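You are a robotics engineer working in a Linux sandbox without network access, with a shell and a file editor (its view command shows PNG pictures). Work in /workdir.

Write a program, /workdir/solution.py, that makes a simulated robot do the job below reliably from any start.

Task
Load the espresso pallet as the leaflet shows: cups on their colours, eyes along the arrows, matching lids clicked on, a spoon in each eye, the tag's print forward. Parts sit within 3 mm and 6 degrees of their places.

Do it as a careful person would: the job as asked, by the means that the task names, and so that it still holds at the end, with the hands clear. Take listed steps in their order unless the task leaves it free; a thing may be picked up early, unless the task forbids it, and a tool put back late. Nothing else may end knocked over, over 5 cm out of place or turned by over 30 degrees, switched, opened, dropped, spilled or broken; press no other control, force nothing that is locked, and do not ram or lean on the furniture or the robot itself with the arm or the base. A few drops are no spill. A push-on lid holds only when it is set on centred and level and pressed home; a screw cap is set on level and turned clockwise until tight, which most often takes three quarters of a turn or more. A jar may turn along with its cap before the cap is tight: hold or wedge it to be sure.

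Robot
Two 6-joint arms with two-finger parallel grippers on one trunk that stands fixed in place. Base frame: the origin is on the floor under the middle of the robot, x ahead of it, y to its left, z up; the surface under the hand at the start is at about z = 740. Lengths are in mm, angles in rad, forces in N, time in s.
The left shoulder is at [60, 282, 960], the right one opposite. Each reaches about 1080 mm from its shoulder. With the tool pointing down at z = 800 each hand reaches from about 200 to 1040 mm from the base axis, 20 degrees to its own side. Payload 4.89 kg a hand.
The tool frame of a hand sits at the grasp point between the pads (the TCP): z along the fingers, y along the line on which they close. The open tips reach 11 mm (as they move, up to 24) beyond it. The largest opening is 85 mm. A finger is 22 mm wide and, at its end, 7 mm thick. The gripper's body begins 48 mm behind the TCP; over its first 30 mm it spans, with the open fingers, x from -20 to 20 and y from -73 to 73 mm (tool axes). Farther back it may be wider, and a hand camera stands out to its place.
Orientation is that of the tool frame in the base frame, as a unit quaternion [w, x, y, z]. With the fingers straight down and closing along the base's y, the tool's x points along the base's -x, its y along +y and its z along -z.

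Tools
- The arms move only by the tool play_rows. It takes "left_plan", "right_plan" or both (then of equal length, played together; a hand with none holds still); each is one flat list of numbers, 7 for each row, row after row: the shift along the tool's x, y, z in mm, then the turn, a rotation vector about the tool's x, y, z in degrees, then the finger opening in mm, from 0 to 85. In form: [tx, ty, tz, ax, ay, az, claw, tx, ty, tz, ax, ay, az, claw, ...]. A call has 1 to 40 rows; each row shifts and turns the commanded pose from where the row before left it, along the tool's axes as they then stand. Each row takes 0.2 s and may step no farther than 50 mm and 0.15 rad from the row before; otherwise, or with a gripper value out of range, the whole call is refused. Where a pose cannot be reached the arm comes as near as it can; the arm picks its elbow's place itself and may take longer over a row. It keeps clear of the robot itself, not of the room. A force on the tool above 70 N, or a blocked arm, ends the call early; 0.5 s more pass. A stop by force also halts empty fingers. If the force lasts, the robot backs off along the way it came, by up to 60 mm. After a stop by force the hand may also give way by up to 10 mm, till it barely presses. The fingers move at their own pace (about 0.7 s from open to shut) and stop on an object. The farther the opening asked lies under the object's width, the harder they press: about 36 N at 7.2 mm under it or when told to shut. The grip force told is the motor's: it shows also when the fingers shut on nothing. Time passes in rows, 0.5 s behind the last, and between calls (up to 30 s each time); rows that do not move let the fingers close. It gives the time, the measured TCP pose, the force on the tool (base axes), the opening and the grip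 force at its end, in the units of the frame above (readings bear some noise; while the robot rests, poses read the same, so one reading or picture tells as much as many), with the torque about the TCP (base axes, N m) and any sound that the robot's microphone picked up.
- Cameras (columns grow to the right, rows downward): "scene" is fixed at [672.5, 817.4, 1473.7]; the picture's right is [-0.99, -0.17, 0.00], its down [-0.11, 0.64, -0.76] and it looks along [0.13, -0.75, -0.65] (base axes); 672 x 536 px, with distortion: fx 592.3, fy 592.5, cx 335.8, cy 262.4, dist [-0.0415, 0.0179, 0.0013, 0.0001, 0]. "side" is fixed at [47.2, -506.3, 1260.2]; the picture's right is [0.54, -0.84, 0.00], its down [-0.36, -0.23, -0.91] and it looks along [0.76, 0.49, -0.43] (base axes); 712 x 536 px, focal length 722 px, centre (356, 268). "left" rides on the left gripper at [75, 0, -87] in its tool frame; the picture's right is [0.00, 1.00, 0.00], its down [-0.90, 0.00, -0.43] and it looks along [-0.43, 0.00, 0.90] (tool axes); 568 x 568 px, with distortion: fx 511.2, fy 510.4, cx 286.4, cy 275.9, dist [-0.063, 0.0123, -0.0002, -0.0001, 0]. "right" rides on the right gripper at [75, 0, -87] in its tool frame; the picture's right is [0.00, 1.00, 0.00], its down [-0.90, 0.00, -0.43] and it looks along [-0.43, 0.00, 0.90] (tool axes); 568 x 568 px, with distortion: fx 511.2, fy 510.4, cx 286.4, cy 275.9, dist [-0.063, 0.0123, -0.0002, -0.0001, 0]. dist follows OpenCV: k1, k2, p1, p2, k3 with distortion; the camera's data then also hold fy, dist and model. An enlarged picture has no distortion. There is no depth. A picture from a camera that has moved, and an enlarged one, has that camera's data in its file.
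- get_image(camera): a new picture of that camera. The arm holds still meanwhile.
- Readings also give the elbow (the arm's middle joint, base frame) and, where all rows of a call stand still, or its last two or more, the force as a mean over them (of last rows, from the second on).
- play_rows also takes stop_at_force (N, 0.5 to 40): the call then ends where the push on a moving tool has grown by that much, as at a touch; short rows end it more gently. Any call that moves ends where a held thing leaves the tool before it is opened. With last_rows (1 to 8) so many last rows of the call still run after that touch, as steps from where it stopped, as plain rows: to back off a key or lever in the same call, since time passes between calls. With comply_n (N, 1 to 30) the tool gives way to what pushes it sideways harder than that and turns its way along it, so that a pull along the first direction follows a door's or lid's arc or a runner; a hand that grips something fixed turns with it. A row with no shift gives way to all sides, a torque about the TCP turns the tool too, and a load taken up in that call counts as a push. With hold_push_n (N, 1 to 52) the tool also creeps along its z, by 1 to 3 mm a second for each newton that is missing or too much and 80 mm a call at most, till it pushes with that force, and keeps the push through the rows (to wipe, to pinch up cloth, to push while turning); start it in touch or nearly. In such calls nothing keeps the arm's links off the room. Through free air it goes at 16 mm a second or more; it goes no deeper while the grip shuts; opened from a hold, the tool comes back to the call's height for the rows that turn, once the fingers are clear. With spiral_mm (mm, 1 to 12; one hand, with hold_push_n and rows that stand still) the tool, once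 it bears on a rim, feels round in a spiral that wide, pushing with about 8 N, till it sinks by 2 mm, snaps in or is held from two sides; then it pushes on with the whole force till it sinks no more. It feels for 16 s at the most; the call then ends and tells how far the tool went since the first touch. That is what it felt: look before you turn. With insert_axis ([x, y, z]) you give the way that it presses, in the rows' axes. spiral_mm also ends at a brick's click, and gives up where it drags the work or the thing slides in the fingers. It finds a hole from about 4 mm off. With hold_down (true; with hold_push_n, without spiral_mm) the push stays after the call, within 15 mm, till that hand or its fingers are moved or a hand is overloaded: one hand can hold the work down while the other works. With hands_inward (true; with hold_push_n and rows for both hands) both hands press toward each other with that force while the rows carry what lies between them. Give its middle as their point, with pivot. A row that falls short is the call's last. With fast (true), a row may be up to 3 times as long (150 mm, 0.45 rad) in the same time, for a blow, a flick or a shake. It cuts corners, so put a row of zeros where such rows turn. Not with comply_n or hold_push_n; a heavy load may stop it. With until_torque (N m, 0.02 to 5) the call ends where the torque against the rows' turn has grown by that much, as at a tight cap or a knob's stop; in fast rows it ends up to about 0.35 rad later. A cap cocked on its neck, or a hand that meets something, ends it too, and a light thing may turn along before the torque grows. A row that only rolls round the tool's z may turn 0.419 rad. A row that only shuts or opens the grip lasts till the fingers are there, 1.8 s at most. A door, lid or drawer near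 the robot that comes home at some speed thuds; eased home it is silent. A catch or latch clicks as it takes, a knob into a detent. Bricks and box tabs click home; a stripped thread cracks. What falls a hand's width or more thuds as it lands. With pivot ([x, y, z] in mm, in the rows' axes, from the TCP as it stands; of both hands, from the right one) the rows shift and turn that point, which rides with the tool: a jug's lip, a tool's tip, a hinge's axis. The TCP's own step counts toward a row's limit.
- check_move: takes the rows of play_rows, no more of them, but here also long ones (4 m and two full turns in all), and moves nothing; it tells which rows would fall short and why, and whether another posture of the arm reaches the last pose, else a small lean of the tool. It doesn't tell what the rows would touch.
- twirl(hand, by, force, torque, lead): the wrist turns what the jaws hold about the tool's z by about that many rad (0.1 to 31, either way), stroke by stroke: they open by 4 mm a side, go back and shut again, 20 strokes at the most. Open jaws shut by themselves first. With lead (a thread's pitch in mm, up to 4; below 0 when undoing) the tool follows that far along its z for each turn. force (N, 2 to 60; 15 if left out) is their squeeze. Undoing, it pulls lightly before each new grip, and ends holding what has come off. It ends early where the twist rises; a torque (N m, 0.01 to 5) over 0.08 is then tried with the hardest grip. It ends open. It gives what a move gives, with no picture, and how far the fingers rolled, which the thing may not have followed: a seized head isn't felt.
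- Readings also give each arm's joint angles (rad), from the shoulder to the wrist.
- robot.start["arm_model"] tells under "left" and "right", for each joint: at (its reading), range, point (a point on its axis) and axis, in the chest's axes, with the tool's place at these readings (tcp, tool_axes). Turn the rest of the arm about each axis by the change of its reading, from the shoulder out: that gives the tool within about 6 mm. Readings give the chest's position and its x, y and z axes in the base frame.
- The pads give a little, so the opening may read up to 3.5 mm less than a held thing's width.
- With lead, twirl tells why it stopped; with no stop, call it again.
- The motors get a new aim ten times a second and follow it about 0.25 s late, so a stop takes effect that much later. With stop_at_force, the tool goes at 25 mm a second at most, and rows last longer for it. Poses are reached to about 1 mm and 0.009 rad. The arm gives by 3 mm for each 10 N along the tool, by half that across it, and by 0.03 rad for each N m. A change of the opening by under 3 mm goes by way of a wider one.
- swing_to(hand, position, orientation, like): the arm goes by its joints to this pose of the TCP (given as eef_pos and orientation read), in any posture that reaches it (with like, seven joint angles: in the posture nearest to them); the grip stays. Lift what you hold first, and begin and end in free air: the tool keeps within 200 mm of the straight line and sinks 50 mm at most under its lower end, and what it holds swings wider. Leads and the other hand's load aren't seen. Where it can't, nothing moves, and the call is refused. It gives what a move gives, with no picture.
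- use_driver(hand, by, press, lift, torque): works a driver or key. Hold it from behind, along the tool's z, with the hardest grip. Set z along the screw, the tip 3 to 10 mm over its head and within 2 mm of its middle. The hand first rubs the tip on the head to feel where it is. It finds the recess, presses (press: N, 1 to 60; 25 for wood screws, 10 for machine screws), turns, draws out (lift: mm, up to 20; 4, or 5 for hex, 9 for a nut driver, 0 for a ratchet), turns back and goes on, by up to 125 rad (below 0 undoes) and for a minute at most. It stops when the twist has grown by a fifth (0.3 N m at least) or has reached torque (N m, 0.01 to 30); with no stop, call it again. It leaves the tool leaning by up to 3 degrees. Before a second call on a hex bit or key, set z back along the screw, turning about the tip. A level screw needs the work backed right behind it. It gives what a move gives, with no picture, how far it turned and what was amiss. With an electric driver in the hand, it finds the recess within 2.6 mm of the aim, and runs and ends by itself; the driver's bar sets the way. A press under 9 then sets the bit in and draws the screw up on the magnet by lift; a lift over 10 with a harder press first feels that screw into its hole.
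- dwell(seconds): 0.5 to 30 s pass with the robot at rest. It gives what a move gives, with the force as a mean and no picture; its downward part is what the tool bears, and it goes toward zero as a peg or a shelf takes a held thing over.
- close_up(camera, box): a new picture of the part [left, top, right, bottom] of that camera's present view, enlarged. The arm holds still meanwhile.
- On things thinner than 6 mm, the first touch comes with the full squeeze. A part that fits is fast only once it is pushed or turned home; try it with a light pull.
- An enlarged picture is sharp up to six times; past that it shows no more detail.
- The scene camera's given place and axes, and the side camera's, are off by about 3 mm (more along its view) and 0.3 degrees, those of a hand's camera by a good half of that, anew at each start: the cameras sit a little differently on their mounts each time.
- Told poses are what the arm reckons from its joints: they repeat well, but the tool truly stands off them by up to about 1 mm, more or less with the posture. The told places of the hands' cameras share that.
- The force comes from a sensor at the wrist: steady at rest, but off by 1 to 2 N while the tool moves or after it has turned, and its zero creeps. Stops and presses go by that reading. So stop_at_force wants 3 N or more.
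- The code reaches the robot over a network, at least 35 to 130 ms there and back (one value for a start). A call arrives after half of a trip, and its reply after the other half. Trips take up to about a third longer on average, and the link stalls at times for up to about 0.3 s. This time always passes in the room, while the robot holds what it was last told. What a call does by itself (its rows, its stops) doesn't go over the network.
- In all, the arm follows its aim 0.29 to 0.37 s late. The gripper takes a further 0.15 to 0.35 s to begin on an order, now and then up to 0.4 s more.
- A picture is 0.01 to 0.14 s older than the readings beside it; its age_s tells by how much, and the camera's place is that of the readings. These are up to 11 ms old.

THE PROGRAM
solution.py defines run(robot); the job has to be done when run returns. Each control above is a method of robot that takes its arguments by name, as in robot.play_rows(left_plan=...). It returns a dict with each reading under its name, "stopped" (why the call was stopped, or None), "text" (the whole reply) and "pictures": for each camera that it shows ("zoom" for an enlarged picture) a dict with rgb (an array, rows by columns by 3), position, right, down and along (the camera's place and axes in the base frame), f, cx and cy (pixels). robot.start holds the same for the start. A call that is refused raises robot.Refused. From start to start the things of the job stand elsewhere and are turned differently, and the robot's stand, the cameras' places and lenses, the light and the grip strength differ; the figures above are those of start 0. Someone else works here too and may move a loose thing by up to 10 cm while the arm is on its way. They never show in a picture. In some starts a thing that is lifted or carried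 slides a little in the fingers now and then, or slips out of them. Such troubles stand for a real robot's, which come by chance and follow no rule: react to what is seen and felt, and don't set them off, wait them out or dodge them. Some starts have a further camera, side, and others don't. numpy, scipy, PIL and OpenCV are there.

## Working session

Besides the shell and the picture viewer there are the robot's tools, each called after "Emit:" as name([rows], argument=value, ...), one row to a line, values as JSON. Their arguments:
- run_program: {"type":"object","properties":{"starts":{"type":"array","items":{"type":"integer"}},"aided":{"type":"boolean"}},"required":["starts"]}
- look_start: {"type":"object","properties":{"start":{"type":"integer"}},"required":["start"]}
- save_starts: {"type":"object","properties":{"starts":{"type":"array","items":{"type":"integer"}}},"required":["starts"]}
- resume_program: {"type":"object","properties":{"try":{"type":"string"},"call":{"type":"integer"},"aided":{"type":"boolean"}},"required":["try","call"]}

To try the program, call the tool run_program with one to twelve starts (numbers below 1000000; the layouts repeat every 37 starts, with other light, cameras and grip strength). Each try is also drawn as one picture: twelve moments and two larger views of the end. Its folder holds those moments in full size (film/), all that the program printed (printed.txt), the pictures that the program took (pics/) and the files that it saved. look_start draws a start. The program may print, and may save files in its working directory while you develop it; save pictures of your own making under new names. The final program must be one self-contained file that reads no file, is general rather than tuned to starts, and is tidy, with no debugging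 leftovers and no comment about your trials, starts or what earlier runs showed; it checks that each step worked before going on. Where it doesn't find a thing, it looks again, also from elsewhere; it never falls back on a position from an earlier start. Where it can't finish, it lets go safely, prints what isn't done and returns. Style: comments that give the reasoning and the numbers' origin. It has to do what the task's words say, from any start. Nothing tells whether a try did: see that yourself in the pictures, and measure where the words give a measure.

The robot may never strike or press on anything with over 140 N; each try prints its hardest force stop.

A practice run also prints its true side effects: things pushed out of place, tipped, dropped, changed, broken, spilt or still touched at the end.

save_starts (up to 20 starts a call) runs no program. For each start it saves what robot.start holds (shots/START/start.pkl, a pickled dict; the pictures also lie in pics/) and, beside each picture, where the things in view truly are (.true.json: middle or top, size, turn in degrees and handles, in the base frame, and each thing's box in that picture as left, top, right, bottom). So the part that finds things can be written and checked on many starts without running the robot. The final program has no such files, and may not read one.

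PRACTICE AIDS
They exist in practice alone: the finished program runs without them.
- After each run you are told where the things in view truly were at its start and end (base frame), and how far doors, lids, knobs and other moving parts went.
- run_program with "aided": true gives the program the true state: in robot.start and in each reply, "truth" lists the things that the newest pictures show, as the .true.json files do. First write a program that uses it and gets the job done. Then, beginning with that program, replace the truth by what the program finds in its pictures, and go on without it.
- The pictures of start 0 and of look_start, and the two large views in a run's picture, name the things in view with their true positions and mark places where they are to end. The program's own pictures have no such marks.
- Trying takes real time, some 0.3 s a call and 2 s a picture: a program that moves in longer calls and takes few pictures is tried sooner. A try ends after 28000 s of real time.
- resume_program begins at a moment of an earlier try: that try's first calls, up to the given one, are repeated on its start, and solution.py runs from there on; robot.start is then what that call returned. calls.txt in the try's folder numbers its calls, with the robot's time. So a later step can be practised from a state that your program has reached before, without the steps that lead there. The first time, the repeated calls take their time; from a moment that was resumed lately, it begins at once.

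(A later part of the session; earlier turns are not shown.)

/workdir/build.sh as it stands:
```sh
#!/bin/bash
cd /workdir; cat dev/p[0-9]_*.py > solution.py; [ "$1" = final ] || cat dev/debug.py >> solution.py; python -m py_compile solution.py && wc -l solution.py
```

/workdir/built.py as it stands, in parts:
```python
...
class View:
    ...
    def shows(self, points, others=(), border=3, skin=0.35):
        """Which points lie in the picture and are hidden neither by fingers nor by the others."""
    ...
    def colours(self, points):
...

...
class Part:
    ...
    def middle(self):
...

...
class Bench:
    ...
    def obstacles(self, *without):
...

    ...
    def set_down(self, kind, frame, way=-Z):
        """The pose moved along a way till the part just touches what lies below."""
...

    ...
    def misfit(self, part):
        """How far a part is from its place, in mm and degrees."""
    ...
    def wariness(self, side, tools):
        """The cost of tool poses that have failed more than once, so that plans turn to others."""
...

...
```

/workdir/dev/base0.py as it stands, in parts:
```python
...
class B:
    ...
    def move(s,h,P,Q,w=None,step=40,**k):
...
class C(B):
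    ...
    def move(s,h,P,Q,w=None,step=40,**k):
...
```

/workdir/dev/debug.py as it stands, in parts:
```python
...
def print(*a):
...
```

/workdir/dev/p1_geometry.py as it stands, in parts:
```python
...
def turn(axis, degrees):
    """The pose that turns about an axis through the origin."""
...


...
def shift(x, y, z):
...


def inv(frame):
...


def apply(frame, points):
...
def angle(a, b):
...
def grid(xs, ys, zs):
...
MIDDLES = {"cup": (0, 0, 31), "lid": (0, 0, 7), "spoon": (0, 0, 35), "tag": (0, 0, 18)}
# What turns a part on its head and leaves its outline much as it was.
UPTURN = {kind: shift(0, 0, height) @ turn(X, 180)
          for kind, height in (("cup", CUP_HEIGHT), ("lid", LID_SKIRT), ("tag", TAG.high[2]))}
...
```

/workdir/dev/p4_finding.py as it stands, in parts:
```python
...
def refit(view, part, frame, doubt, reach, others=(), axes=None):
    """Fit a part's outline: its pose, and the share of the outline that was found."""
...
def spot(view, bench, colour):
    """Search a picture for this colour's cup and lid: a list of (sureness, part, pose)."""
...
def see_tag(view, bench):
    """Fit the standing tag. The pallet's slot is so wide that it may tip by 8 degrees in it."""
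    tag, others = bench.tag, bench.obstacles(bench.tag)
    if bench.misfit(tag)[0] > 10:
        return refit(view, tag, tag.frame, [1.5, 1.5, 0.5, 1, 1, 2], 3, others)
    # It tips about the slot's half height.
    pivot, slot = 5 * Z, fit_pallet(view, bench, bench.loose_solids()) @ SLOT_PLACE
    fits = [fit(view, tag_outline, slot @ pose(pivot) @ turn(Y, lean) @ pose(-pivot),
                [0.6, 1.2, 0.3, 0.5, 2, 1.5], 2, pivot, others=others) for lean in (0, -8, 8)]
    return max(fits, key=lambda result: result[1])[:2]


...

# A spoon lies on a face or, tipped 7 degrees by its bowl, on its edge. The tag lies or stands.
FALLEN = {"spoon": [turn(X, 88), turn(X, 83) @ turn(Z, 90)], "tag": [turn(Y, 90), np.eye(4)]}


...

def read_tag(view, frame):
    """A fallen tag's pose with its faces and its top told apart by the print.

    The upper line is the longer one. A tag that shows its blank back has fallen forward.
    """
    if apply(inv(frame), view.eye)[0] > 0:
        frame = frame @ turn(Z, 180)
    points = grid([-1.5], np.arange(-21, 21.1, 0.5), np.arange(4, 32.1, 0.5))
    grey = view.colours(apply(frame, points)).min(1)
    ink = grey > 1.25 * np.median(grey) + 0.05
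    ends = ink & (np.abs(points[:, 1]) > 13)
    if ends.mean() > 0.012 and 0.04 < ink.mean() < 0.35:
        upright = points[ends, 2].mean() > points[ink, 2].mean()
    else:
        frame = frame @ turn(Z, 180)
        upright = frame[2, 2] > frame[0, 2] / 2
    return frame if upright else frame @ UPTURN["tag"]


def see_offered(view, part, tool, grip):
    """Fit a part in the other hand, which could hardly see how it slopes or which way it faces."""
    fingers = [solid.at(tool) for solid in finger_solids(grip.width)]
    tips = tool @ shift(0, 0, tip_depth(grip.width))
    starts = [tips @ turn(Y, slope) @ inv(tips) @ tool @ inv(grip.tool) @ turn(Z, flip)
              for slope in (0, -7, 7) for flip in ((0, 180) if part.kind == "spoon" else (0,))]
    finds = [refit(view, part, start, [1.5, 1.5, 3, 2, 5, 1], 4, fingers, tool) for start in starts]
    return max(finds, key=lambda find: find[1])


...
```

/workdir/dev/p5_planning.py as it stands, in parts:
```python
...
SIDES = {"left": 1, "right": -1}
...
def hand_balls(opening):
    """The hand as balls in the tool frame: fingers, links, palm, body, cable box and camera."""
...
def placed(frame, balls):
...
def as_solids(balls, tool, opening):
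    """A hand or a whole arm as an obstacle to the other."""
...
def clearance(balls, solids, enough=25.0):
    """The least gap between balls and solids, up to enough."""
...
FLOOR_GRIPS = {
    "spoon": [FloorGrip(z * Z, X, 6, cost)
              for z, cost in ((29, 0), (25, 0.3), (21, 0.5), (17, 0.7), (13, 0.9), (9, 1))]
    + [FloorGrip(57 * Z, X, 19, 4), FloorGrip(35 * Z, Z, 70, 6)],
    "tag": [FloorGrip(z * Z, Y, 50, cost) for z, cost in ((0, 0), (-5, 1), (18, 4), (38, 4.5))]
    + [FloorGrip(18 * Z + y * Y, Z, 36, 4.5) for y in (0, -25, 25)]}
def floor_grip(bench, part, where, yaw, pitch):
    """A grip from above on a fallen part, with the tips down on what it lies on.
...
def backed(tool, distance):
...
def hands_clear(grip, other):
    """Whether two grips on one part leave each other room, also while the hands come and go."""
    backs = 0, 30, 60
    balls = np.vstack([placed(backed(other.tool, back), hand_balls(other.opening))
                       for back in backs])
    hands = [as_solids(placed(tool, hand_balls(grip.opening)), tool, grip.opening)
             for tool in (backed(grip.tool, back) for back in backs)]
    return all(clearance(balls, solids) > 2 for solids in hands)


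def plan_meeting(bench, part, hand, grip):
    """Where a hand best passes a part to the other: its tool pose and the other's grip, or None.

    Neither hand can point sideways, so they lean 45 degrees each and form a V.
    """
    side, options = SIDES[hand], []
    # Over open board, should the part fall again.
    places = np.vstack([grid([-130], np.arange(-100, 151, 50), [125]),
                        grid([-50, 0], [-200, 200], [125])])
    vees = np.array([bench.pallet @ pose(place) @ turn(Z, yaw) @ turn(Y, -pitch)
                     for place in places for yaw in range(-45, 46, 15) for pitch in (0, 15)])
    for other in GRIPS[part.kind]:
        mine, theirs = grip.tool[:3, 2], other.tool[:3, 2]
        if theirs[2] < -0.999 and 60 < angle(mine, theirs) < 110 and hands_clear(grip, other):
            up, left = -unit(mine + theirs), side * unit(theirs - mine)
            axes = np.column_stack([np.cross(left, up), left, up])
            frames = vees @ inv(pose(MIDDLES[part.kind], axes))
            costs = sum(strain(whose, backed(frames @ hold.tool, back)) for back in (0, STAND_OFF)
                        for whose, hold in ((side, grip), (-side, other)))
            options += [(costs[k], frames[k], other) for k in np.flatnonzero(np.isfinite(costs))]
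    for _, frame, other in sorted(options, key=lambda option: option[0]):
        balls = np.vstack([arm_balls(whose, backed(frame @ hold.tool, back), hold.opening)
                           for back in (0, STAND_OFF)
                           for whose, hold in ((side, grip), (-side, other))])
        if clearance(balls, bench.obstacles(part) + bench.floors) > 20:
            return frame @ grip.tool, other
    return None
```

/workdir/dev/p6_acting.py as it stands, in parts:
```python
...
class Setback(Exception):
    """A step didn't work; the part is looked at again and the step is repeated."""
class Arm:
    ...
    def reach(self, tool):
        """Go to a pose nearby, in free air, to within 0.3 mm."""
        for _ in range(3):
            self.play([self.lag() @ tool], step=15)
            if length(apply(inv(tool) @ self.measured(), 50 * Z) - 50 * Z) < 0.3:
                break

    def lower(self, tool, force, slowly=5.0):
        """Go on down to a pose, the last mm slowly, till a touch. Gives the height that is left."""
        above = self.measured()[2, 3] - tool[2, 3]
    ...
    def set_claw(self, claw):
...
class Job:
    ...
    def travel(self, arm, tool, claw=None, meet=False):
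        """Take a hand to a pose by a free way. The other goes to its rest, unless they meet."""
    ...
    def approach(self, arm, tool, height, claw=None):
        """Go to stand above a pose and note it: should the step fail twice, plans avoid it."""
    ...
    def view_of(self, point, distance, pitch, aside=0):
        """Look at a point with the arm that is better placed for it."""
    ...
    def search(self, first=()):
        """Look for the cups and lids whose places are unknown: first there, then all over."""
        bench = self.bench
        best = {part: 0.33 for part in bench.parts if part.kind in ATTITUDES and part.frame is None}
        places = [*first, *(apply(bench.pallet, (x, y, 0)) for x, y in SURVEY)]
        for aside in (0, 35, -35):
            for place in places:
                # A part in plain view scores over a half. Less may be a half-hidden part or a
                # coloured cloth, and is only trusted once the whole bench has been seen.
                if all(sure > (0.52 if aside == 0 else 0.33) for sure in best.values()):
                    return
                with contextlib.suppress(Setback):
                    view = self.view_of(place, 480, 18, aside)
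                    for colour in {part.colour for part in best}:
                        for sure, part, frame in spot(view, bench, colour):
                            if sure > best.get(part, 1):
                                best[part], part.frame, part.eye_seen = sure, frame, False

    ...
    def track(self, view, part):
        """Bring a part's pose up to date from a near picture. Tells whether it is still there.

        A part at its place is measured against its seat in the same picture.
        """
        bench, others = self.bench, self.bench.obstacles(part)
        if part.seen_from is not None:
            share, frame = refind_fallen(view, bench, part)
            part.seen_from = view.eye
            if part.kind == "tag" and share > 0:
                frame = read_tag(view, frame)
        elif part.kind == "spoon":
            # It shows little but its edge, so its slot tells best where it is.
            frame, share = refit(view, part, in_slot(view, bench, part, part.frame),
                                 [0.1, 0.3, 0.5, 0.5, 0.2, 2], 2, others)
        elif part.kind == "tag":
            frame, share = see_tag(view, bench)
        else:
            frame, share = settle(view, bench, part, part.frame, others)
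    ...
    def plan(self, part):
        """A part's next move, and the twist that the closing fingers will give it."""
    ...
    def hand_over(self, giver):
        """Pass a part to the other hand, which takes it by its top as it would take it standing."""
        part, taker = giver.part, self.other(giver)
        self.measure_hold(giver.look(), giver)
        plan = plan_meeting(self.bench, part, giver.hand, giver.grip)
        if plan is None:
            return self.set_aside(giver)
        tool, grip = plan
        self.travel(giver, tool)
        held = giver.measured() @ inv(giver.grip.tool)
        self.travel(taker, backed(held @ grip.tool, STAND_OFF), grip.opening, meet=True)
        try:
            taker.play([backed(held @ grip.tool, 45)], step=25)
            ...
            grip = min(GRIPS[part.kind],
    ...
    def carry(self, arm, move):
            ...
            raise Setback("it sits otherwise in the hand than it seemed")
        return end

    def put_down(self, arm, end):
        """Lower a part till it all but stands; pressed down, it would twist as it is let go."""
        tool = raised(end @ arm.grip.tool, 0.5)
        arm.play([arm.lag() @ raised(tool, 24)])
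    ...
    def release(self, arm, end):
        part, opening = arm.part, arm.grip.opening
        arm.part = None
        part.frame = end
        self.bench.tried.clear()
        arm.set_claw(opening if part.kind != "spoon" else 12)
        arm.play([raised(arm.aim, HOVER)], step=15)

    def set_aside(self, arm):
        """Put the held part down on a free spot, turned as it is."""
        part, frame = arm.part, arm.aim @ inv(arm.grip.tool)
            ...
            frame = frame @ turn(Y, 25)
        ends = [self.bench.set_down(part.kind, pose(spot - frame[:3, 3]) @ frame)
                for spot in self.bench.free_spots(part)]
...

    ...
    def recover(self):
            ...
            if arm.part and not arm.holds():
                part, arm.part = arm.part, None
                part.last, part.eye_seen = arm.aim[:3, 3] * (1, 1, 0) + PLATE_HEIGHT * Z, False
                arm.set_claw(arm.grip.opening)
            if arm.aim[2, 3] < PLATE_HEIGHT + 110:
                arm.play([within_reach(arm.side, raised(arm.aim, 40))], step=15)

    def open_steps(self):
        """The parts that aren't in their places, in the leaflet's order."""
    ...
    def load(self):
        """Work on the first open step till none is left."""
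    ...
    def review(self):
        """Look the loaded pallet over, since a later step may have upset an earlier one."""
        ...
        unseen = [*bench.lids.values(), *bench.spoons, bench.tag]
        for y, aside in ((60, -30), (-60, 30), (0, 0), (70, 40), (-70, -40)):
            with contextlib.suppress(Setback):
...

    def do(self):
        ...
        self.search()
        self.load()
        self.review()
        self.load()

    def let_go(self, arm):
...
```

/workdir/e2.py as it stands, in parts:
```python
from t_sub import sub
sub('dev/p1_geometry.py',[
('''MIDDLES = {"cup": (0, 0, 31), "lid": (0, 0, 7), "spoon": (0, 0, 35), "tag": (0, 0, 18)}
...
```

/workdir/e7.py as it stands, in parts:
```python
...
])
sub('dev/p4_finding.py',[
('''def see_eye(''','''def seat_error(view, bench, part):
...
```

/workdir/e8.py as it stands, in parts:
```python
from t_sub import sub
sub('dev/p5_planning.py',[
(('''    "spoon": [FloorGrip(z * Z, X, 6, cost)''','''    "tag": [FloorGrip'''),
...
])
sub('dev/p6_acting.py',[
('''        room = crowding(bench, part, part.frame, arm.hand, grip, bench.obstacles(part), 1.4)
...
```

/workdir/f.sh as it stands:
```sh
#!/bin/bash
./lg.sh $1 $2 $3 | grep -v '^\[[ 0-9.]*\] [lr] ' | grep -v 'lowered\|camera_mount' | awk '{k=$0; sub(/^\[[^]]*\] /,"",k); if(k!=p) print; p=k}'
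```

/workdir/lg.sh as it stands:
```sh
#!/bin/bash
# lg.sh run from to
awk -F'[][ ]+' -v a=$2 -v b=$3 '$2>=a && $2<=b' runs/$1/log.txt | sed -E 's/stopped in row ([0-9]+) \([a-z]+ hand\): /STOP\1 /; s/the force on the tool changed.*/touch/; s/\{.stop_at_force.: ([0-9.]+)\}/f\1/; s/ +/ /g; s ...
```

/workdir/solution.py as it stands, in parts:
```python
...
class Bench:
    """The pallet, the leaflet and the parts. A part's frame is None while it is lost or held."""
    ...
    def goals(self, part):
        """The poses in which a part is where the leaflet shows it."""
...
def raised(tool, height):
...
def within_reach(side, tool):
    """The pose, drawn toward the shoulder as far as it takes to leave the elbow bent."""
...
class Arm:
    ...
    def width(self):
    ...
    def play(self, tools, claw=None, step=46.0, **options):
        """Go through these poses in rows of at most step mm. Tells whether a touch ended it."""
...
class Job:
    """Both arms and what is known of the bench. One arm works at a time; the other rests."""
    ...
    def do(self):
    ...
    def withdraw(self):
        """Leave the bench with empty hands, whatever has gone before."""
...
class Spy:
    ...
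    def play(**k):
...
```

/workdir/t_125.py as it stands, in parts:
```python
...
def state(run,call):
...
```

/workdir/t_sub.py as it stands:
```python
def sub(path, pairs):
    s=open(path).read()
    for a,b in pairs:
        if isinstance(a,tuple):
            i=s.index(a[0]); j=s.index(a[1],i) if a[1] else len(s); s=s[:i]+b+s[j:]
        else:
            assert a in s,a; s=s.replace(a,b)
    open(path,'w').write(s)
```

View /workdir/v/a.png

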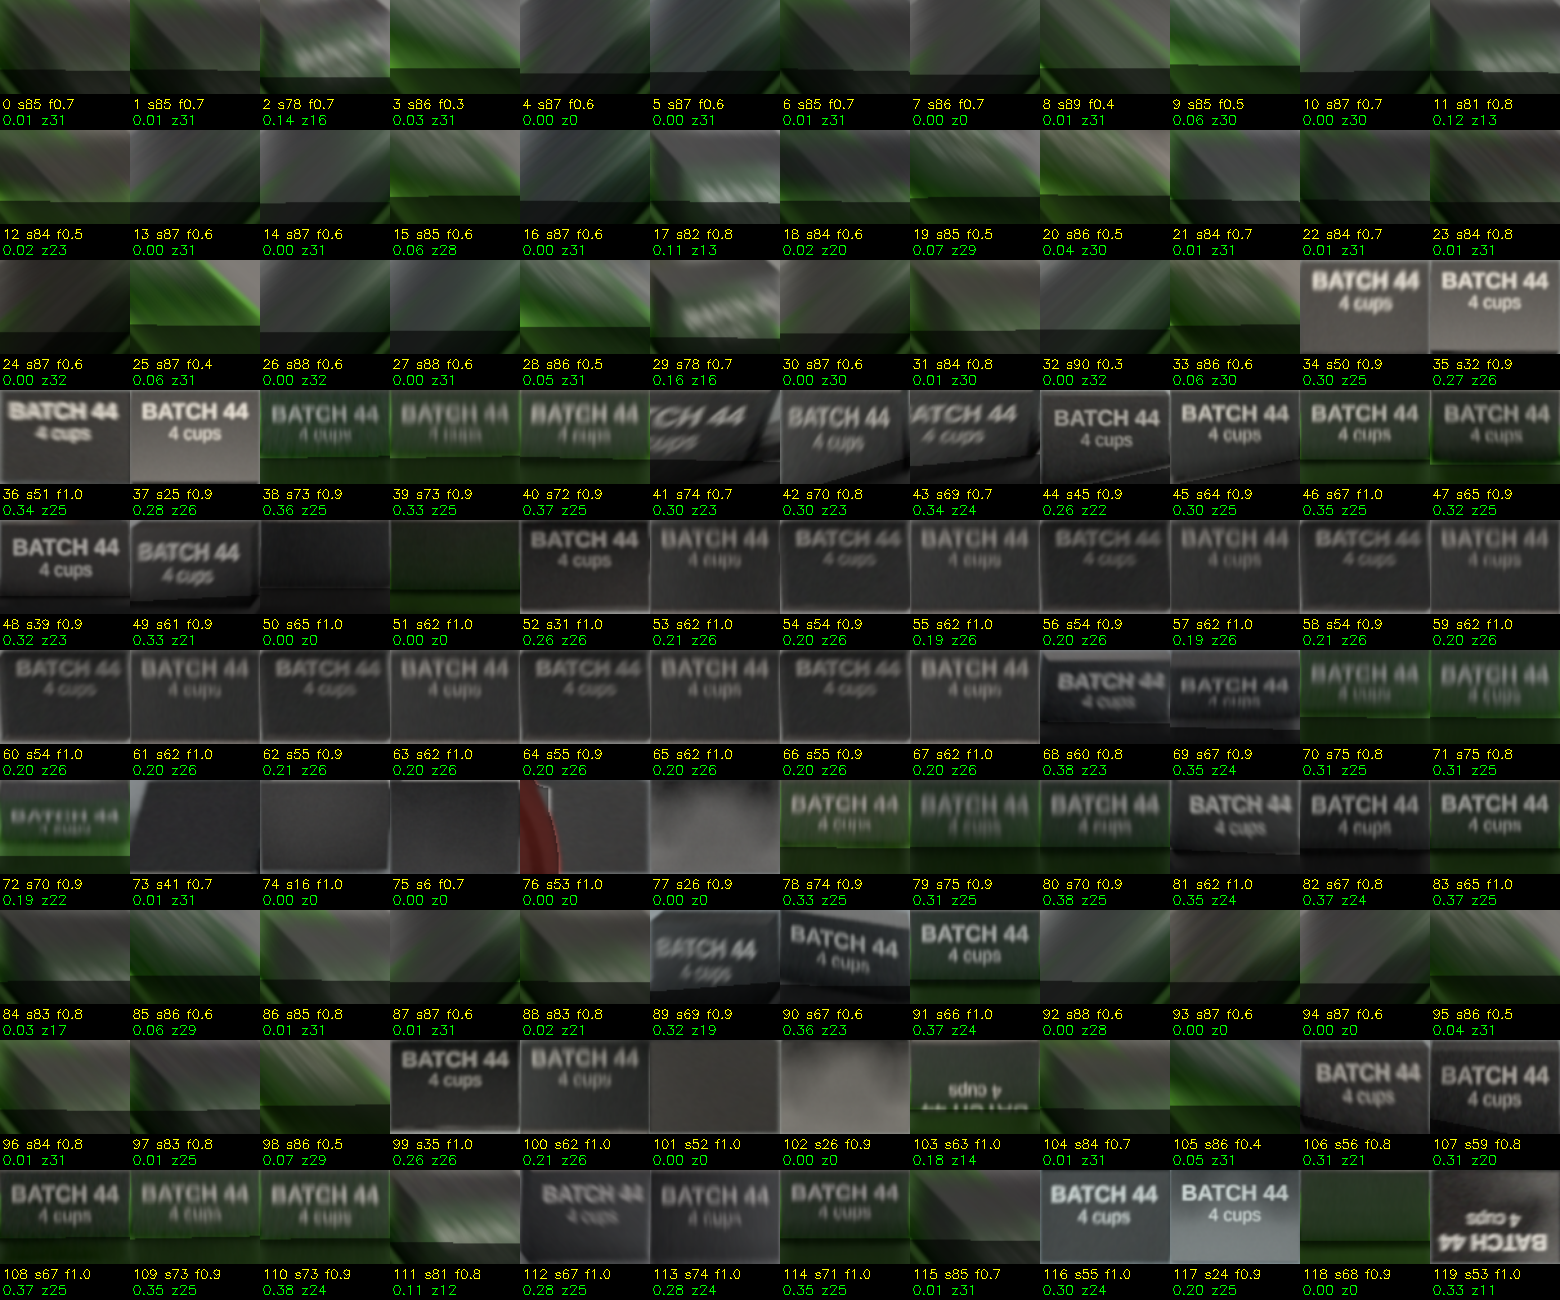

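```bash
cd /workdir && export OMP_NUM_THREADS=1 OPENBLAS_NUM_THREADS=1 && cp -r dev dev_bak3 && python - <<'E'
from t_sub import sub
sub('dev/p4_finding.py',[
(('def read_tag(view, frame):','def see_offered'),'''def read_tag(view, frame, others):
    """A tag's pose with its faces and its top told apart by the print, which fills its upper half.

    A tag that shows its blank back is taken to stand upright or to have fallen forward.
    """
    slant = angle(apply(inv(frame), view.eye), -X)
    facing = frame if slant < 90 else frame @ turn(Z, 180)
    ys, zs = np.arange(-21, 21.1, 0.5), np.arange(4, 32.1, 0.5)
    points = grid([-1.5], ys, zs)
    shown = view.shows(apply(facing, points), others)
    # Within 14 degrees of edge-on the letters blur away.
    if abs(slant - 90) < 14 or shown.mean() < 0.4:
        return frame
    grey = view.colours(apply(facing, points)).min(1).reshape(len(ys), -1)
    # The letters are under 8 mm tall; the light that the glossy face mirrors varies more slowly.
    relief = cv2.morphologyEx(grey, cv2.MORPH_TOPHAT, np.ones((1, 17), np.uint8))
    ink = (relief > 0.1 * grey + 0.02).ravel() & shown
    # The print covers a fifth to a third of the face, and its middle is 25 mm up.
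    if ink.sum() > 0.1 * shown.sum():
        upright = points[ink, 2].mean() > 17
    else:
        facing = facing @ turn(Z, 180)
        upright = facing[2, 2] > facing[0, 2] / 2
    return facing if upright else facing @ UPTURN["tag"]


'''),
('''    if bench.misfit(tag)[0] > 10:
        return refit(view, tag''','''    if np.greater(bench.misfit(tag), (10, 30)).any():
        return refit(view, tag'''),
('''# A spoon lies on a face or, tipped 7 degrees by its bowl, on its edge. The tag lies or stands.
FALLEN = {"spoon": [turn(X, 88), turn(X, 83) @ turn(Z, 90)], "tag": [turn(Y, 90), np.eye(4)]}
''','''# A spoon lies on a face or, tipped 7 degrees by its bowl, on its edge. The tag lies flat or stands
# on a long or a short edge.
FALLEN = {"spoon": [turn(X, 88), turn(X, 83) @ turn(Z, 90)],
          "tag": [turn(Y, 90), np.eye(4), turn(X, 90)]}
'''),
])
sub('dev/p1_geometry.py',[
('''# What turns a part on its head''','''# The way that a flat part's hollow or print faces.
FACES = {"spoon": Y, "tag": -X}
# What turns a part on its head''')])
sub('dev/p5_planning.py',[
(('    backs = 0, 30, 60\n','def plan_meeting'),'''    def stages(hold):
        return [(hold.tool, round(hold.width))] + [(backed(hold.tool, back), hold.opening)
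                                                   for back in (0, 30, 60)]

    balls = np.vstack([placed(tool, hand_balls(opening)) for tool, opening in stages(other)])
    return all(clearance(balls, as_solids(placed(tool, hand_balls(opening)), tool, opening)) > 2
               for tool, opening in stages(grip))


'''),
('''    side, options = SIDES[hand], []
    # Over open board''','''    side, options = SIDES[hand], []
    # No camera could tell how a spoon slopes that both hands hold by its faces.
    if part.kind == "spoon" and abs(grip.tool[:3, 1] @ FACES["spoon"]) > 0.7:
        return None
    # Over open board'''),
])
sub('dev/p6_acting.py',[
('frame = read_tag(view, frame)','frame = read_tag(view, frame, others)'),
('''        if plan is None:
            return self.set_aside(giver)
        tool, grip = plan
        self.travel(giver, tool)
''','''        if plan is None or self.bench.wariness(giver.side, plan[0]):
            return self.set_aside(giver)
        tool, grip = plan
        self.approach(giver, tool, 0)
'''),
('''                    return end
        raise Setback("it doesn't go into its slot")''','''                    return end
        if self.bench.wariness(arm.side, move.end @ arm.grip.tool):
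            # That was the second time, so it is better gripped anew.
            self.set_aside(arm)
        raise Setback("it doesn't go into its slot")'''),
('''        part, opening = arm.part, arm.grip.opening
        arm.part = None
        part.frame = end
        self.bench.tried.clear()
        arm.set_claw(opening if part.kind != "spoon" else 12)
''','''        part, arm.part = arm.part, None
        part.frame = end
        self.bench.tried.clear()
        # Beside a spoon in its eye, the lid leaves the fingers little room.
        arm.set_claw(arm.grip.width + 7 if part.kind == "spoon" else arm.grip.opening)
'''),
(('        """Put the held part down on a free spot, turned as it is."""','        ends = [self.bench.set_down'),'''        """Put the held part down on a free spot."""
        part, frame = arm.part, arm.aim @ inv(arm.grip.tool)
        if part.kind in FACES and abs((face := frame[:3, :3] @ FACES[part.kind])[2]) < 0.4:
            # Let go aslant, it falls face up instead of standing on an edge.
            frame = turn(np.cross(face, Z), 25) @ frame
'''),
(('''        bench = self.bench
        unseen = [*bench.lids.values(), *bench.spoons, bench.tag]''','        for y, aside in ((60, -30)'),'''        bench, tag = self.bench, self.bench.tag
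        view = self.view_of(tag.middle(), 200, 45)
        if self.track(view, tag):
            tag.frame = read_tag(view, tag.frame, bench.obstacles(tag))
        unseen = [*bench.lids.values(), *bench.spoons]
'''),
('''        self.load()
        self.review()
        self.load()
''','''        for _ in range(3):
            self.load()
            self.review()
            if not self.open_steps():
                return
        raise Setback("the last look doesn't show everything in its place")
'''),
])
E
cat > t_hc.py <<'E'
from t_125 import *
b=state('033_start133',353)
for kind,part,att in (('spoon',b.spoons[0],turn(X,88)),('tag',b.tag,turn(Y,90)),('tag',b.tag,turn(X,90))):
  part.frame=b.set_down(kind,b.pallet@shift(-60,260,0)@att)
  for w in FLOOR_GRIPS[kind]:
    for yaw in (0,180):
      for pitch in (0,15,-15):
        g=floor_grip(b,part,w,yaw,pitch)
        if np.isinf(g.cost): continue
        print(kind,w.point,w.width,yaw,pitch,plan_meeting(b,part,'left',g) is not None,end=' | ')
    print()
E
python t_hc.py | sed 's/spoon//g; s/tag//g' | cut -c1-260
```

```text
 [ 0.  0. 29.] 6 0 0 True |  [ 0.  0. 29.] 6 0 15 True |  [ 0.  0. 29.] 6 0 -15 True |  [ 0.  0. 29.] 6 180 0 True |  [ 0.  0. 29.] 6 180 15 False |  [ 0.  0. 29.] 6 180 -15 True | 
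 [ 0.  0. 25.] 6 0 0 True |  [ 0.  0. 25.] 6 0 15 True |  [ 0.  0. 25.] 6 0 -15 True |  [ 0.  0. 25.] 6 180 0 True |  [ 0.  0. 25.] 6 180 15 False |  [ 0.  0. 25.] 6 180 -15 True | 
 [ 0.  0. 21.] 6 0 0 True |  [ 0.  0. 21.] 6 0 15 True |  [ 0.  0. 21.] 6 0 -15 True |  [ 0.  0. 21.] 6 180 0 True |  [ 0.  0. 21.] 6 180 15 False |  [ 0.  0. 21.] 6 180 -15 True | 
 [ 0.  0. 17.] 6 0 0 True |  [ 0.  0. 17.] 6 0 15 True |  [ 0.  0. 17.] 6 0 -15 True |  [ 0.  0. 17.] 6 180 0 True |  [ 0.  0. 17.] 6 180 15 False |  [ 0.  0. 17.] 6 180 -15 True | 
 [ 0.  0. 13.] 6 0 0 True |  [ 0.  0. 13.] 6 0 15 True |  [ 0.  0. 13.] 6 0 -15 True |  [ 0.  0. 13.] 6 180 0 True |  [ 0.  0. 13.] 6 180 15 False |  [ 0.  0. 13.] 6 180 -15 True | 
 [0. 0. 9.] 6 0 0 True |  [0. 0. 9.] 6 0 15 True |  [0. 0. 9.] 6 0 -15 True |  [0. 0. 9.] 6 180 0 True |  [0. 0. 9.] 6 180 15 True |  [0. 0. 9.] 6 180 -15 True | 
 [ 0.  0. 57.] 19 0 0 False |  [ 0.  0. 57.] 19 0 15 False |  [ 0.  0. 57.] 19 0 -15 False |  [ 0.  0. 57.] 19 180 0 False |  [ 0.  0. 57.] 19 180 15 False |  [ 0.  0. 57.] 19 180 -15 False | 
 [ 0.  0. 35.] 70 0 0 False |  [ 0.  0. 35.] 70 0 15 False |  [ 0.  0. 35.] 70 0 -15 False |  [ 0.  0. 35.] 70 180 0 False |  [ 0.  0. 35.] 70 180 15 False |  [ 0.  0. 35.] 70 180 -15 False | 
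 [0. 0. 0.] 50 0 0 True |  [0. 0. 0.] 50 0 15 False |  [0. 0. 0.] 50 0 -15 True |  [0. 0. 0.] 50 180 0 True |  [0. 0. 0.] 50 180 15 True |  [0. 0. 0.] 50 180 -15 False | 
 [-0. -0. -5.] 50 0 0 True |  [-0. -0. -5.] 50 0 15 True |  [-0. -0. -5.] 50 0 -15 True |  [-0. -0. -5.] 50 180 0 True |  [-0. -0. -5.] 50 180 15 True |  [-0. -0. -5.] 50 180 -15 True | 
 [ 0.  0. 18.] 50 0 0 False |  [ 0.  0. 18.] 50 0 15 False |  [ 0.  0. 18.] 50 0 -15 False |  [ 0.  0. 18.] 50 180 0 False |  [ 0.  0. 18.] 50 180 15 False |  [ 0.  0. 18.] 50 180 -15 False | 
 [ 0.  0. 38.] 50 0 0 False |  [ 0.  0. 38.] 50 0 15 False |  [ 0.  0. 38.] 50 0 -15 False |  [ 0.  0. 38.] 50 180 0 False |  [ 0.  0. 38.] 50 180 15 False |  [ 0.  0. 38.] 50 180 -15 False | 
 [ 0.  0. 18.] 36 0 0 True |  [ 0.  0. 18.] 36 0 15 True |  [ 0.  0. 18.] 36 0 -15 True |  [ 0.  0. 18.] 36 180 0 True |  [ 0.  0. 18.] 36 180 15 True |  [ 0.  0. 18.] 36 180 -15 True | 
 [  0. -25.  18.] 36 0 0 False |  [  0. -25.  18.] 36 0 15 False |  [  0. -25.  18.] 36 0 -15 False |  [  0. -25.  18.] 36 180 0 False |  [  0. -25.  18.] 36 180 15 False |  [  0. -25.  18.] 36 180 -15 False | 
 [ 0. 25. 18.] 36 0 0 False |  [ 0. 25. 18.] 36 0 15 False |  [ 0. 25. 18.] 36 0 -15 False |  [ 0. 25. 18.] 36 180 0 False |  [ 0. 25. 18.] 36 180 15 False |  [ 0. 25. 18.] 36 180 -15 False | 




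 [ 0.  0. 18.] 36 0 0 False |  [ 0.  0. 18.] 36 0 15 False |  [ 0.  0. 18.] 36 0 -15 False |  [ 0.  0. 18.] 36 180 0 False |  [ 0.  0. 18.] 36 180 15 False |  [ 0.  0. 18.] 36 180 -15 False | 
 [  0. -25.  18.] 36 0 0 False |  [  0. -25.  18.] 36 0 15 False |  [  0. -25.  18.] 36 0 -15 False |  [  0. -25.  18.] 36 180 0 False |  [  0. -25.  18.] 36 180 15 False |  [  0. -25.  18.] 36 180 -15 False | 
 [ 0. 25. 18.] 36 0 0 False |  [ 0. 25. 18.] 36 0 15 False |  [ 0. 25. 18.] 36 0 -15 False |  [ 0. 25. 18.] 36 180 0 False |  [ 0. 25. 18.] 36 180 15 False |  [ 0. 25. 18.] 36 180 -15 False | 
```

```bash
cd /workdir && export OMP_NUM_THREADS=1 OPENBLAS_NUM_THREADS=1 && cat > mkm.py <<'E'
# mkm.py "RUN:CALL:part name" ... : one solution.py for several resumes, told apart by the robot's time
import sys,pickle,json,subprocess,re,numpy as np
subprocess.run(['./build.sh'])
def plain(o):
    if isinstance(o,np.ndarray): return {'__a':o.tolist()}
    if isinstance(o,np.generic): return o.item()
    if isinstance(o,dict): return {k:plain(v) for k,v in o.items()}
    return o
cases=[]
for arg in sys.argv[1:]:
    run,call,name=arg.split(':'); call=int(call)
    b=[s for s in pickle.load(open(f'runs/{run}/states.pkl','rb')) if s['call']<=call][-1]
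    t=[float(t) for c,t in re.findall(r'^\[ *(\d+) +([\d.]+)\]',open(f'runs/{run}/log.txt').read(),re.M) if int(c)<=call][-1]
    lens={h:json.load(open(f'runs/{run}/pics/000_{h}.json')) for h in ('left','right')}
    cases.append(plain(dict(t=t,name=name,mounts=b['mounts'],bench=b,lens=lens))); print(arg,t,b['call'])
open('solution.py','a').write(f'''
import json
CASES = json.loads({json.dumps(cases)!r}, object_hook=lambda d: np.array(d["__a"]) if "__a" in d else d)
def resumed(robot):
    S = min(CASES, key=lambda c: abs(c["t"] - robot.start["t"]))
    robot.start = dict(robot.start, pictures={{h: dict(l, rgb=np.zeros((568, 568, 3), np.uint8)) for h, l in S["lens"].items()}})
    job = Job(robot)
    for h, arm in job.arms.items():
        arm.mount = S["mounts"][h]; arm.claw = min(arm.width(), 85)
    job.bench = b = Bench(S["bench"]["pallet"]); b.leaflet = S["bench"]["leaflet"]
    for p in b.parts: vars(p).update(S["bench"]["parts"][str(p)])
    for p in b.parts: p.tries = 0
    for arm in job.arms.values():
        if arm.aim[2, 3] < 900: arm.play([within_reach(arm.side, raised(arm.aim, 40))])
    if S["name"] == "review": b.tag.frame = b.goals(b.tag)[0]
    if S["name"] in ("review", "all"):
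        job.find_bench = lambda: None
        job.do(); job.withdraw(); return
    old = job.open_steps
    job.open_steps = lambda: [p for p in old() if str(p) == S["name"]]
    job.load()
_run = resumed
''')
E
for r in 140:329 137:395 135:186; do ./f.sh 033_start${r%:*} ${r#*:} $((${r#*:}+1)) | head -3; done
python mkm.py "033_start133:423:review" "033_start140:329:orange spoon" "033_start137:395:all" "033_start135:186:blue spoon"
```

```text
[329 766.4] PRINT red spoon: FORCED DROP row 2; trying again
[395 789.1] PRINT tag: FORCED DROP row 6; trying again
[186 374.9] PRINT red spoon: FORCED DROP row 13; trying again
2593 solution.py
033_start133:423:review 879.5 355
033_start140:329:orange spoon 766.4 321
033_start137:395:all 789.1 387
033_start135:186:blue spoon 374.9 179
```

```bash
cd /workdir && sed -i "s/if s\['call'\]<=call\]/if s['call']<=call+2]/" mkm.py && python mkm.py "033_start133:423:review" "033_start140:329:red spoon" "033_start137:395:all" "033_start135:186:red spoon"
```

```text
2593 solution.py
033_start133:423:review 879.5 355
033_start140:329:red spoon 766.4 330
033_start137:395:all 789.1 397
033_start135:186:red spoon 374.9 187
```

Emit:
resume_program(try="033_start133", call=423, aided=true)

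```text
start 133: the program ran to its end; ended at 1008 s after 63 calls; force stops 0; side effects: none; picture: runs/034_start133/film.png
truly, at the start (base frame, mm): espresso cup middle [769.0, 211.0, 779.0], turned 157.0 degrees; tasting spoon middle [715.0, -115.0, 787.0], turned -90.0 degrees; espresso cup middle [870.0, 277.0, 779.0], turned -69.0 degrees; tasting spoon middle [715.0, -165.0, 787.0], turned -90.0 degrees; espresso cup middle [775.0, 339.0, 779.0], turned 26.0 degrees; tasting spoon middle [715.0, -215.0, 787.0], turned -90.0 degrees; espresso cup middle [878.0, 185.0, 779.0], turned -94.0 degrees; tasting spoon middle [715.0, -265.0, 787.0], turned -90.0 degrees; batch tag middle [700.0, 235.0, 766.0], turned -90.0 degrees; espresso lid middle [936.0, -301.0, 753.0], turned -132.0 degrees; espresso lid middle [833.0, -284.0, 755.0], turned 150.0 degrees; espresso lid middle [653.0, -25.0, 754.0], turned 27.0 degrees; espresso lid middle [694.0, -343.0, 752.0], turned 47.0 degrees; espresso pallet middle [815.0, 15.0, 765.0], turned -90.0 degrees; cup set board middle [800.0, 15.0, 768.0], turned -90.0 degrees
truly, at the end (base frame, mm): espresso cup middle [871.0, 67.0, 799.0], turned 91.0 degrees; tasting spoon middle [871.0, 96.0, 809.0], turned 89.0 degrees; espresso cup middle [871.0, -40.0, 799.0], turned -90.0 degrees; tasting spoon middle [780.0, 96.0, 809.0], turned 87.0 degrees; espresso cup middle [781.0, 67.0, 799.0], turned 91.0 degrees; tasting spoon middle [871.0, -70.0, 809.0], turned -90.0 degrees; espresso cup middle [780.0, -40.0, 799.0], turned -89.0 degrees; tasting spoon middle [781.0, -69.0, 809.0], turned -91.0 degrees; batch tag middle [720.0, 14.0, 786.0], turned -90.0 degrees; espresso lid middle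 [871.0, 59.0, 829.0], turned -73.0 degrees; espresso lid middle [871.0, -31.0, 829.0], turned -180.0 degrees; espresso lid middle [781.0, 59.0, 829.0], turned 14.0 degrees; espresso lid middle [780.0, -31.0, 829.0], turned 94.0 degrees
calls 63 t 1008.1 cpu 13
```

Emit:
resume_program(try="033_start140", call=329, aided=true)

```text
start 140: the program ran to its end; ended at 927 s after 61 calls; force stops 0; side effects: none; picture: runs/035_start140/film.png
truly, at the start (base frame, mm): espresso cup middle [705.0, -103.0, 779.0], turned 174.0 degrees; tasting spoon middle [765.0, -165.0, 787.0], turned -90.0 degrees; espresso cup middle [1072.0, 311.0, 771.0], turned -50.0 degrees; tasting spoon middle [765.0, -215.0, 787.0], turned -90.0 degrees; espresso cup middle [736.0, 291.0, 779.0], turned 99.0 degrees; tasting spoon middle [765.0, -265.0, 787.0], turned -90.0 degrees; espresso cup middle [907.0, 302.0, 779.0], turned 74.0 degrees; tasting spoon middle [765.0, -315.0, 787.0], turned -90.0 degrees; batch tag middle [750.0, 185.0, 766.0], turned -90.0 degrees; espresso lid middle [856.0, -290.0, 755.0], turned 125.0 degrees; espresso lid middle [675.0, -279.0, 747.0], turned -13.0 degrees; espresso lid middle [849.0, -197.0, 755.0], turned -3.0 degrees; espresso lid middle [731.0, -378.0, 752.0], turned -84.0 degrees
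truly, at the end (base frame, mm): espresso cup middle [921.0, 20.0, 799.0], turned 91.0 degrees; tasting spoon middle [920.0, 49.0, 809.0], turned 90.0 degrees; espresso cup middle [922.0, -88.0, 799.0], turned -90.0 degrees; tasting spoon middle [832.0, 48.0, 809.0], turned 87.0 degrees; espresso cup middle [832.0, 18.0, 799.0], turned 90.0 degrees; tasting spoon middle [765.0, -265.0, 787.0], turned -90.0 degrees; espresso cup middle [832.0, -88.0, 799.0], turned -89.0 degrees; tasting spoon middle [765.0, -315.0, 787.0], turned -90.0 degrees; batch tag middle [750.0, 185.0, 766.0], turned -90.0 degrees; espresso lid middle [922.0, 11.0, 829.0], turned 96.0 degrees; espresso lid middle [922.0, -80.0, 829.0], turned 3.0 degrees; espresso lid middle [832.0, 9.0, 829.0], turned -19.0 degrees; espresso lid middle [832.0, -79.0, 829.0], turned 7.0 degrees; espresso pallet middle [865.0, -35.0, 765.0], turned -90.0 degrees; cup set board middle [850.0, -35.0, 768.0], turned -90.0 degrees; cup pallet leaflet middle [1139.0, 18.0, 873.0], turned -90.0 degrees
calls 61 t 926.4 cpu 66
```

Emit:
resume_program(try="033_start137", call=395, aided=true)

```text
start 137: the program ran to its end; ended at 957 s after 87 calls; force stops 0; side effects: none; picture: runs/036_start137/film.png
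truly, at the start (base frame, mm): espresso cup middle [675.0, 78.0, 771.0], turned -127.0 degrees; tasting spoon middle [765.0, -165.0, 787.0], turned -90.0 degrees; espresso cup middle [979.0, 268.0, 779.0], turned 123.0 degrees; tasting spoon middle [765.0, -215.0, 787.0], turned -90.0 degrees; espresso cup middle [791.0, 291.0, 779.0], turned -77.0 degrees; tasting spoon middle [765.0, -265.0, 787.0], turned -90.0 degrees; espresso cup middle [910.0, 133.0, 779.0], turned -15.0 degrees; tasting spoon middle [765.0, -315.0, 787.0], turned -90.0 degrees; batch tag middle [750.0, 185.0, 766.0], turned -90.0 degrees; espresso lid middle [926.0, -348.0, 755.0], turned -49.0 degrees; espresso lid middle [747.0, -381.0, 753.0], turned -121.0 degrees; espresso lid middle [928.0, -223.0, 755.0], turned -173.0 degrees; espresso lid middle [679.0, -190.0, 747.0], turned 28.0 degrees; espresso pallet middle [865.0, -35.0, 765.0], turned -90.0 degrees; cup set board middle [850.0, -35.0, 768.0], turned -90.0 degrees
truly, at the end (base frame, mm): espresso cup middle [921.0, 17.0, 799.0], turned 90.0 degrees; tasting spoon middle [920.0, 47.0, 809.0], turned 87.0 degrees; espresso cup middle [921.0, -89.0, 799.0], turned -91.0 degrees; tasting spoon middle [832.0, 47.0, 809.0], turned 89.0 degrees; espresso cup middle [831.0, 18.0, 799.0], turned 89.0 degrees; tasting spoon middle [919.0, -118.0, 809.0], turned -89.0 degrees; espresso cup middle [831.0, -89.0, 799.0], turned -91.0 degrees; tasting spoon middle [831.0, -119.0, 809.0], turned -92.0 degrees; batch tag middle [770.0, -35.0, 786.0], turned -90.0 degrees; espresso lid middle [921.0, 9.0, 829.0], turned -2.0 degrees; espresso lid middle [921.0, -80.0, 829.0], turned -31.0 degrees; espresso lid middle [831.0, 10.0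, 829.0], turned -141.0 degrees; espresso lid middle [831.0, -81.0, 829.0], turned 27.0 degrees
[14] tag: the hand fell short of its pose
calls 87 t 957.4 cpu 28
```

Emit:
resume_program(try="033_start135", call=186, aided=true)

```text
start 135: the program ran to its end; ended at 539 s after 75 calls; force stops 0; side effects: none; picture: runs/037_start135/film.png
truly, at the start (base frame, mm): espresso cup middle [810.0, 348.0, 779.0], turned 96.0 degrees; tasting spoon middle [765.0, -65.0, 787.0], turned -90.0 degrees; espresso cup middle [925.0, 382.0, 779.0], turned 135.0 degrees; tasting spoon middle [765.0, -115.0, 787.0], turned -90.0 degrees; espresso cup middle [661.0, 255.0, 771.0], turned 125.0 degrees; tasting spoon middle [765.0, -165.0, 787.0], turned -90.0 degrees; espresso cup middle [971.0, 253.0, 779.0], turned -88.0 degrees; tasting spoon middle [765.0, -215.0, 787.0], turned -90.0 degrees; batch tag middle [750.0, 285.0, 766.0], turned -90.0 degrees; espresso lid middle [857.0, -230.0, 755.0], turned -74.0 degrees; espresso lid middle [697.0, -31.0, 753.0], turned 92.0 degrees; espresso lid middle [852.0, -119.0, 755.0], turned 30.0 degrees; espresso lid middle [822.0, -341.0, 747.0], turned 107.0 degrees
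truly, at the end (base frame, mm): espresso cup middle [921.0, 118.0, 799.0], turned 90.0 degrees; tasting spoon middle [921.0, 147.0, 809.0], turned 91.0 degrees; espresso cup middle [922.0, 12.0, 799.0], turned -90.0 degrees; tasting spoon middle [831.0, 147.0, 809.0], turned -91.0 degrees; espresso cup middle [832.0, 118.0, 799.0], turned 91.0 degrees; tasting spoon middle [765.0, -165.0, 787.0], turned -90.0 degrees; espresso cup middle [832.0, 12.0, 799.0], turned -90.0 degrees; tasting spoon middle [765.0, -215.0, 787.0], turned -90.0 degrees; batch tag middle [750.0, 285.0, 766.0], turned -90.0 degrees; espresso lid middle [921.0, 109.0, 829.0], turned -59.0 degrees; espresso lid middle [922.0, 20.0, 829.0], turned -147.0 degrees; espresso lid middle [832.0, 109.0, 829.0], turned -13.0 degrees; espresso lid middle [832.0, 20.0, 829.0], turned 138.0 degrees; espresso pallet middle [865.0, 65.0, 765.0], turned -90.0 degrees; cup set board middle [850.0, 65.0, 768.0], turned -90.0 degrees; cup pallet leaflet middle [1148.0, 106.0, 873.0], turned -84.0 degrees
calls 75 t 539.2 cpu 34
```

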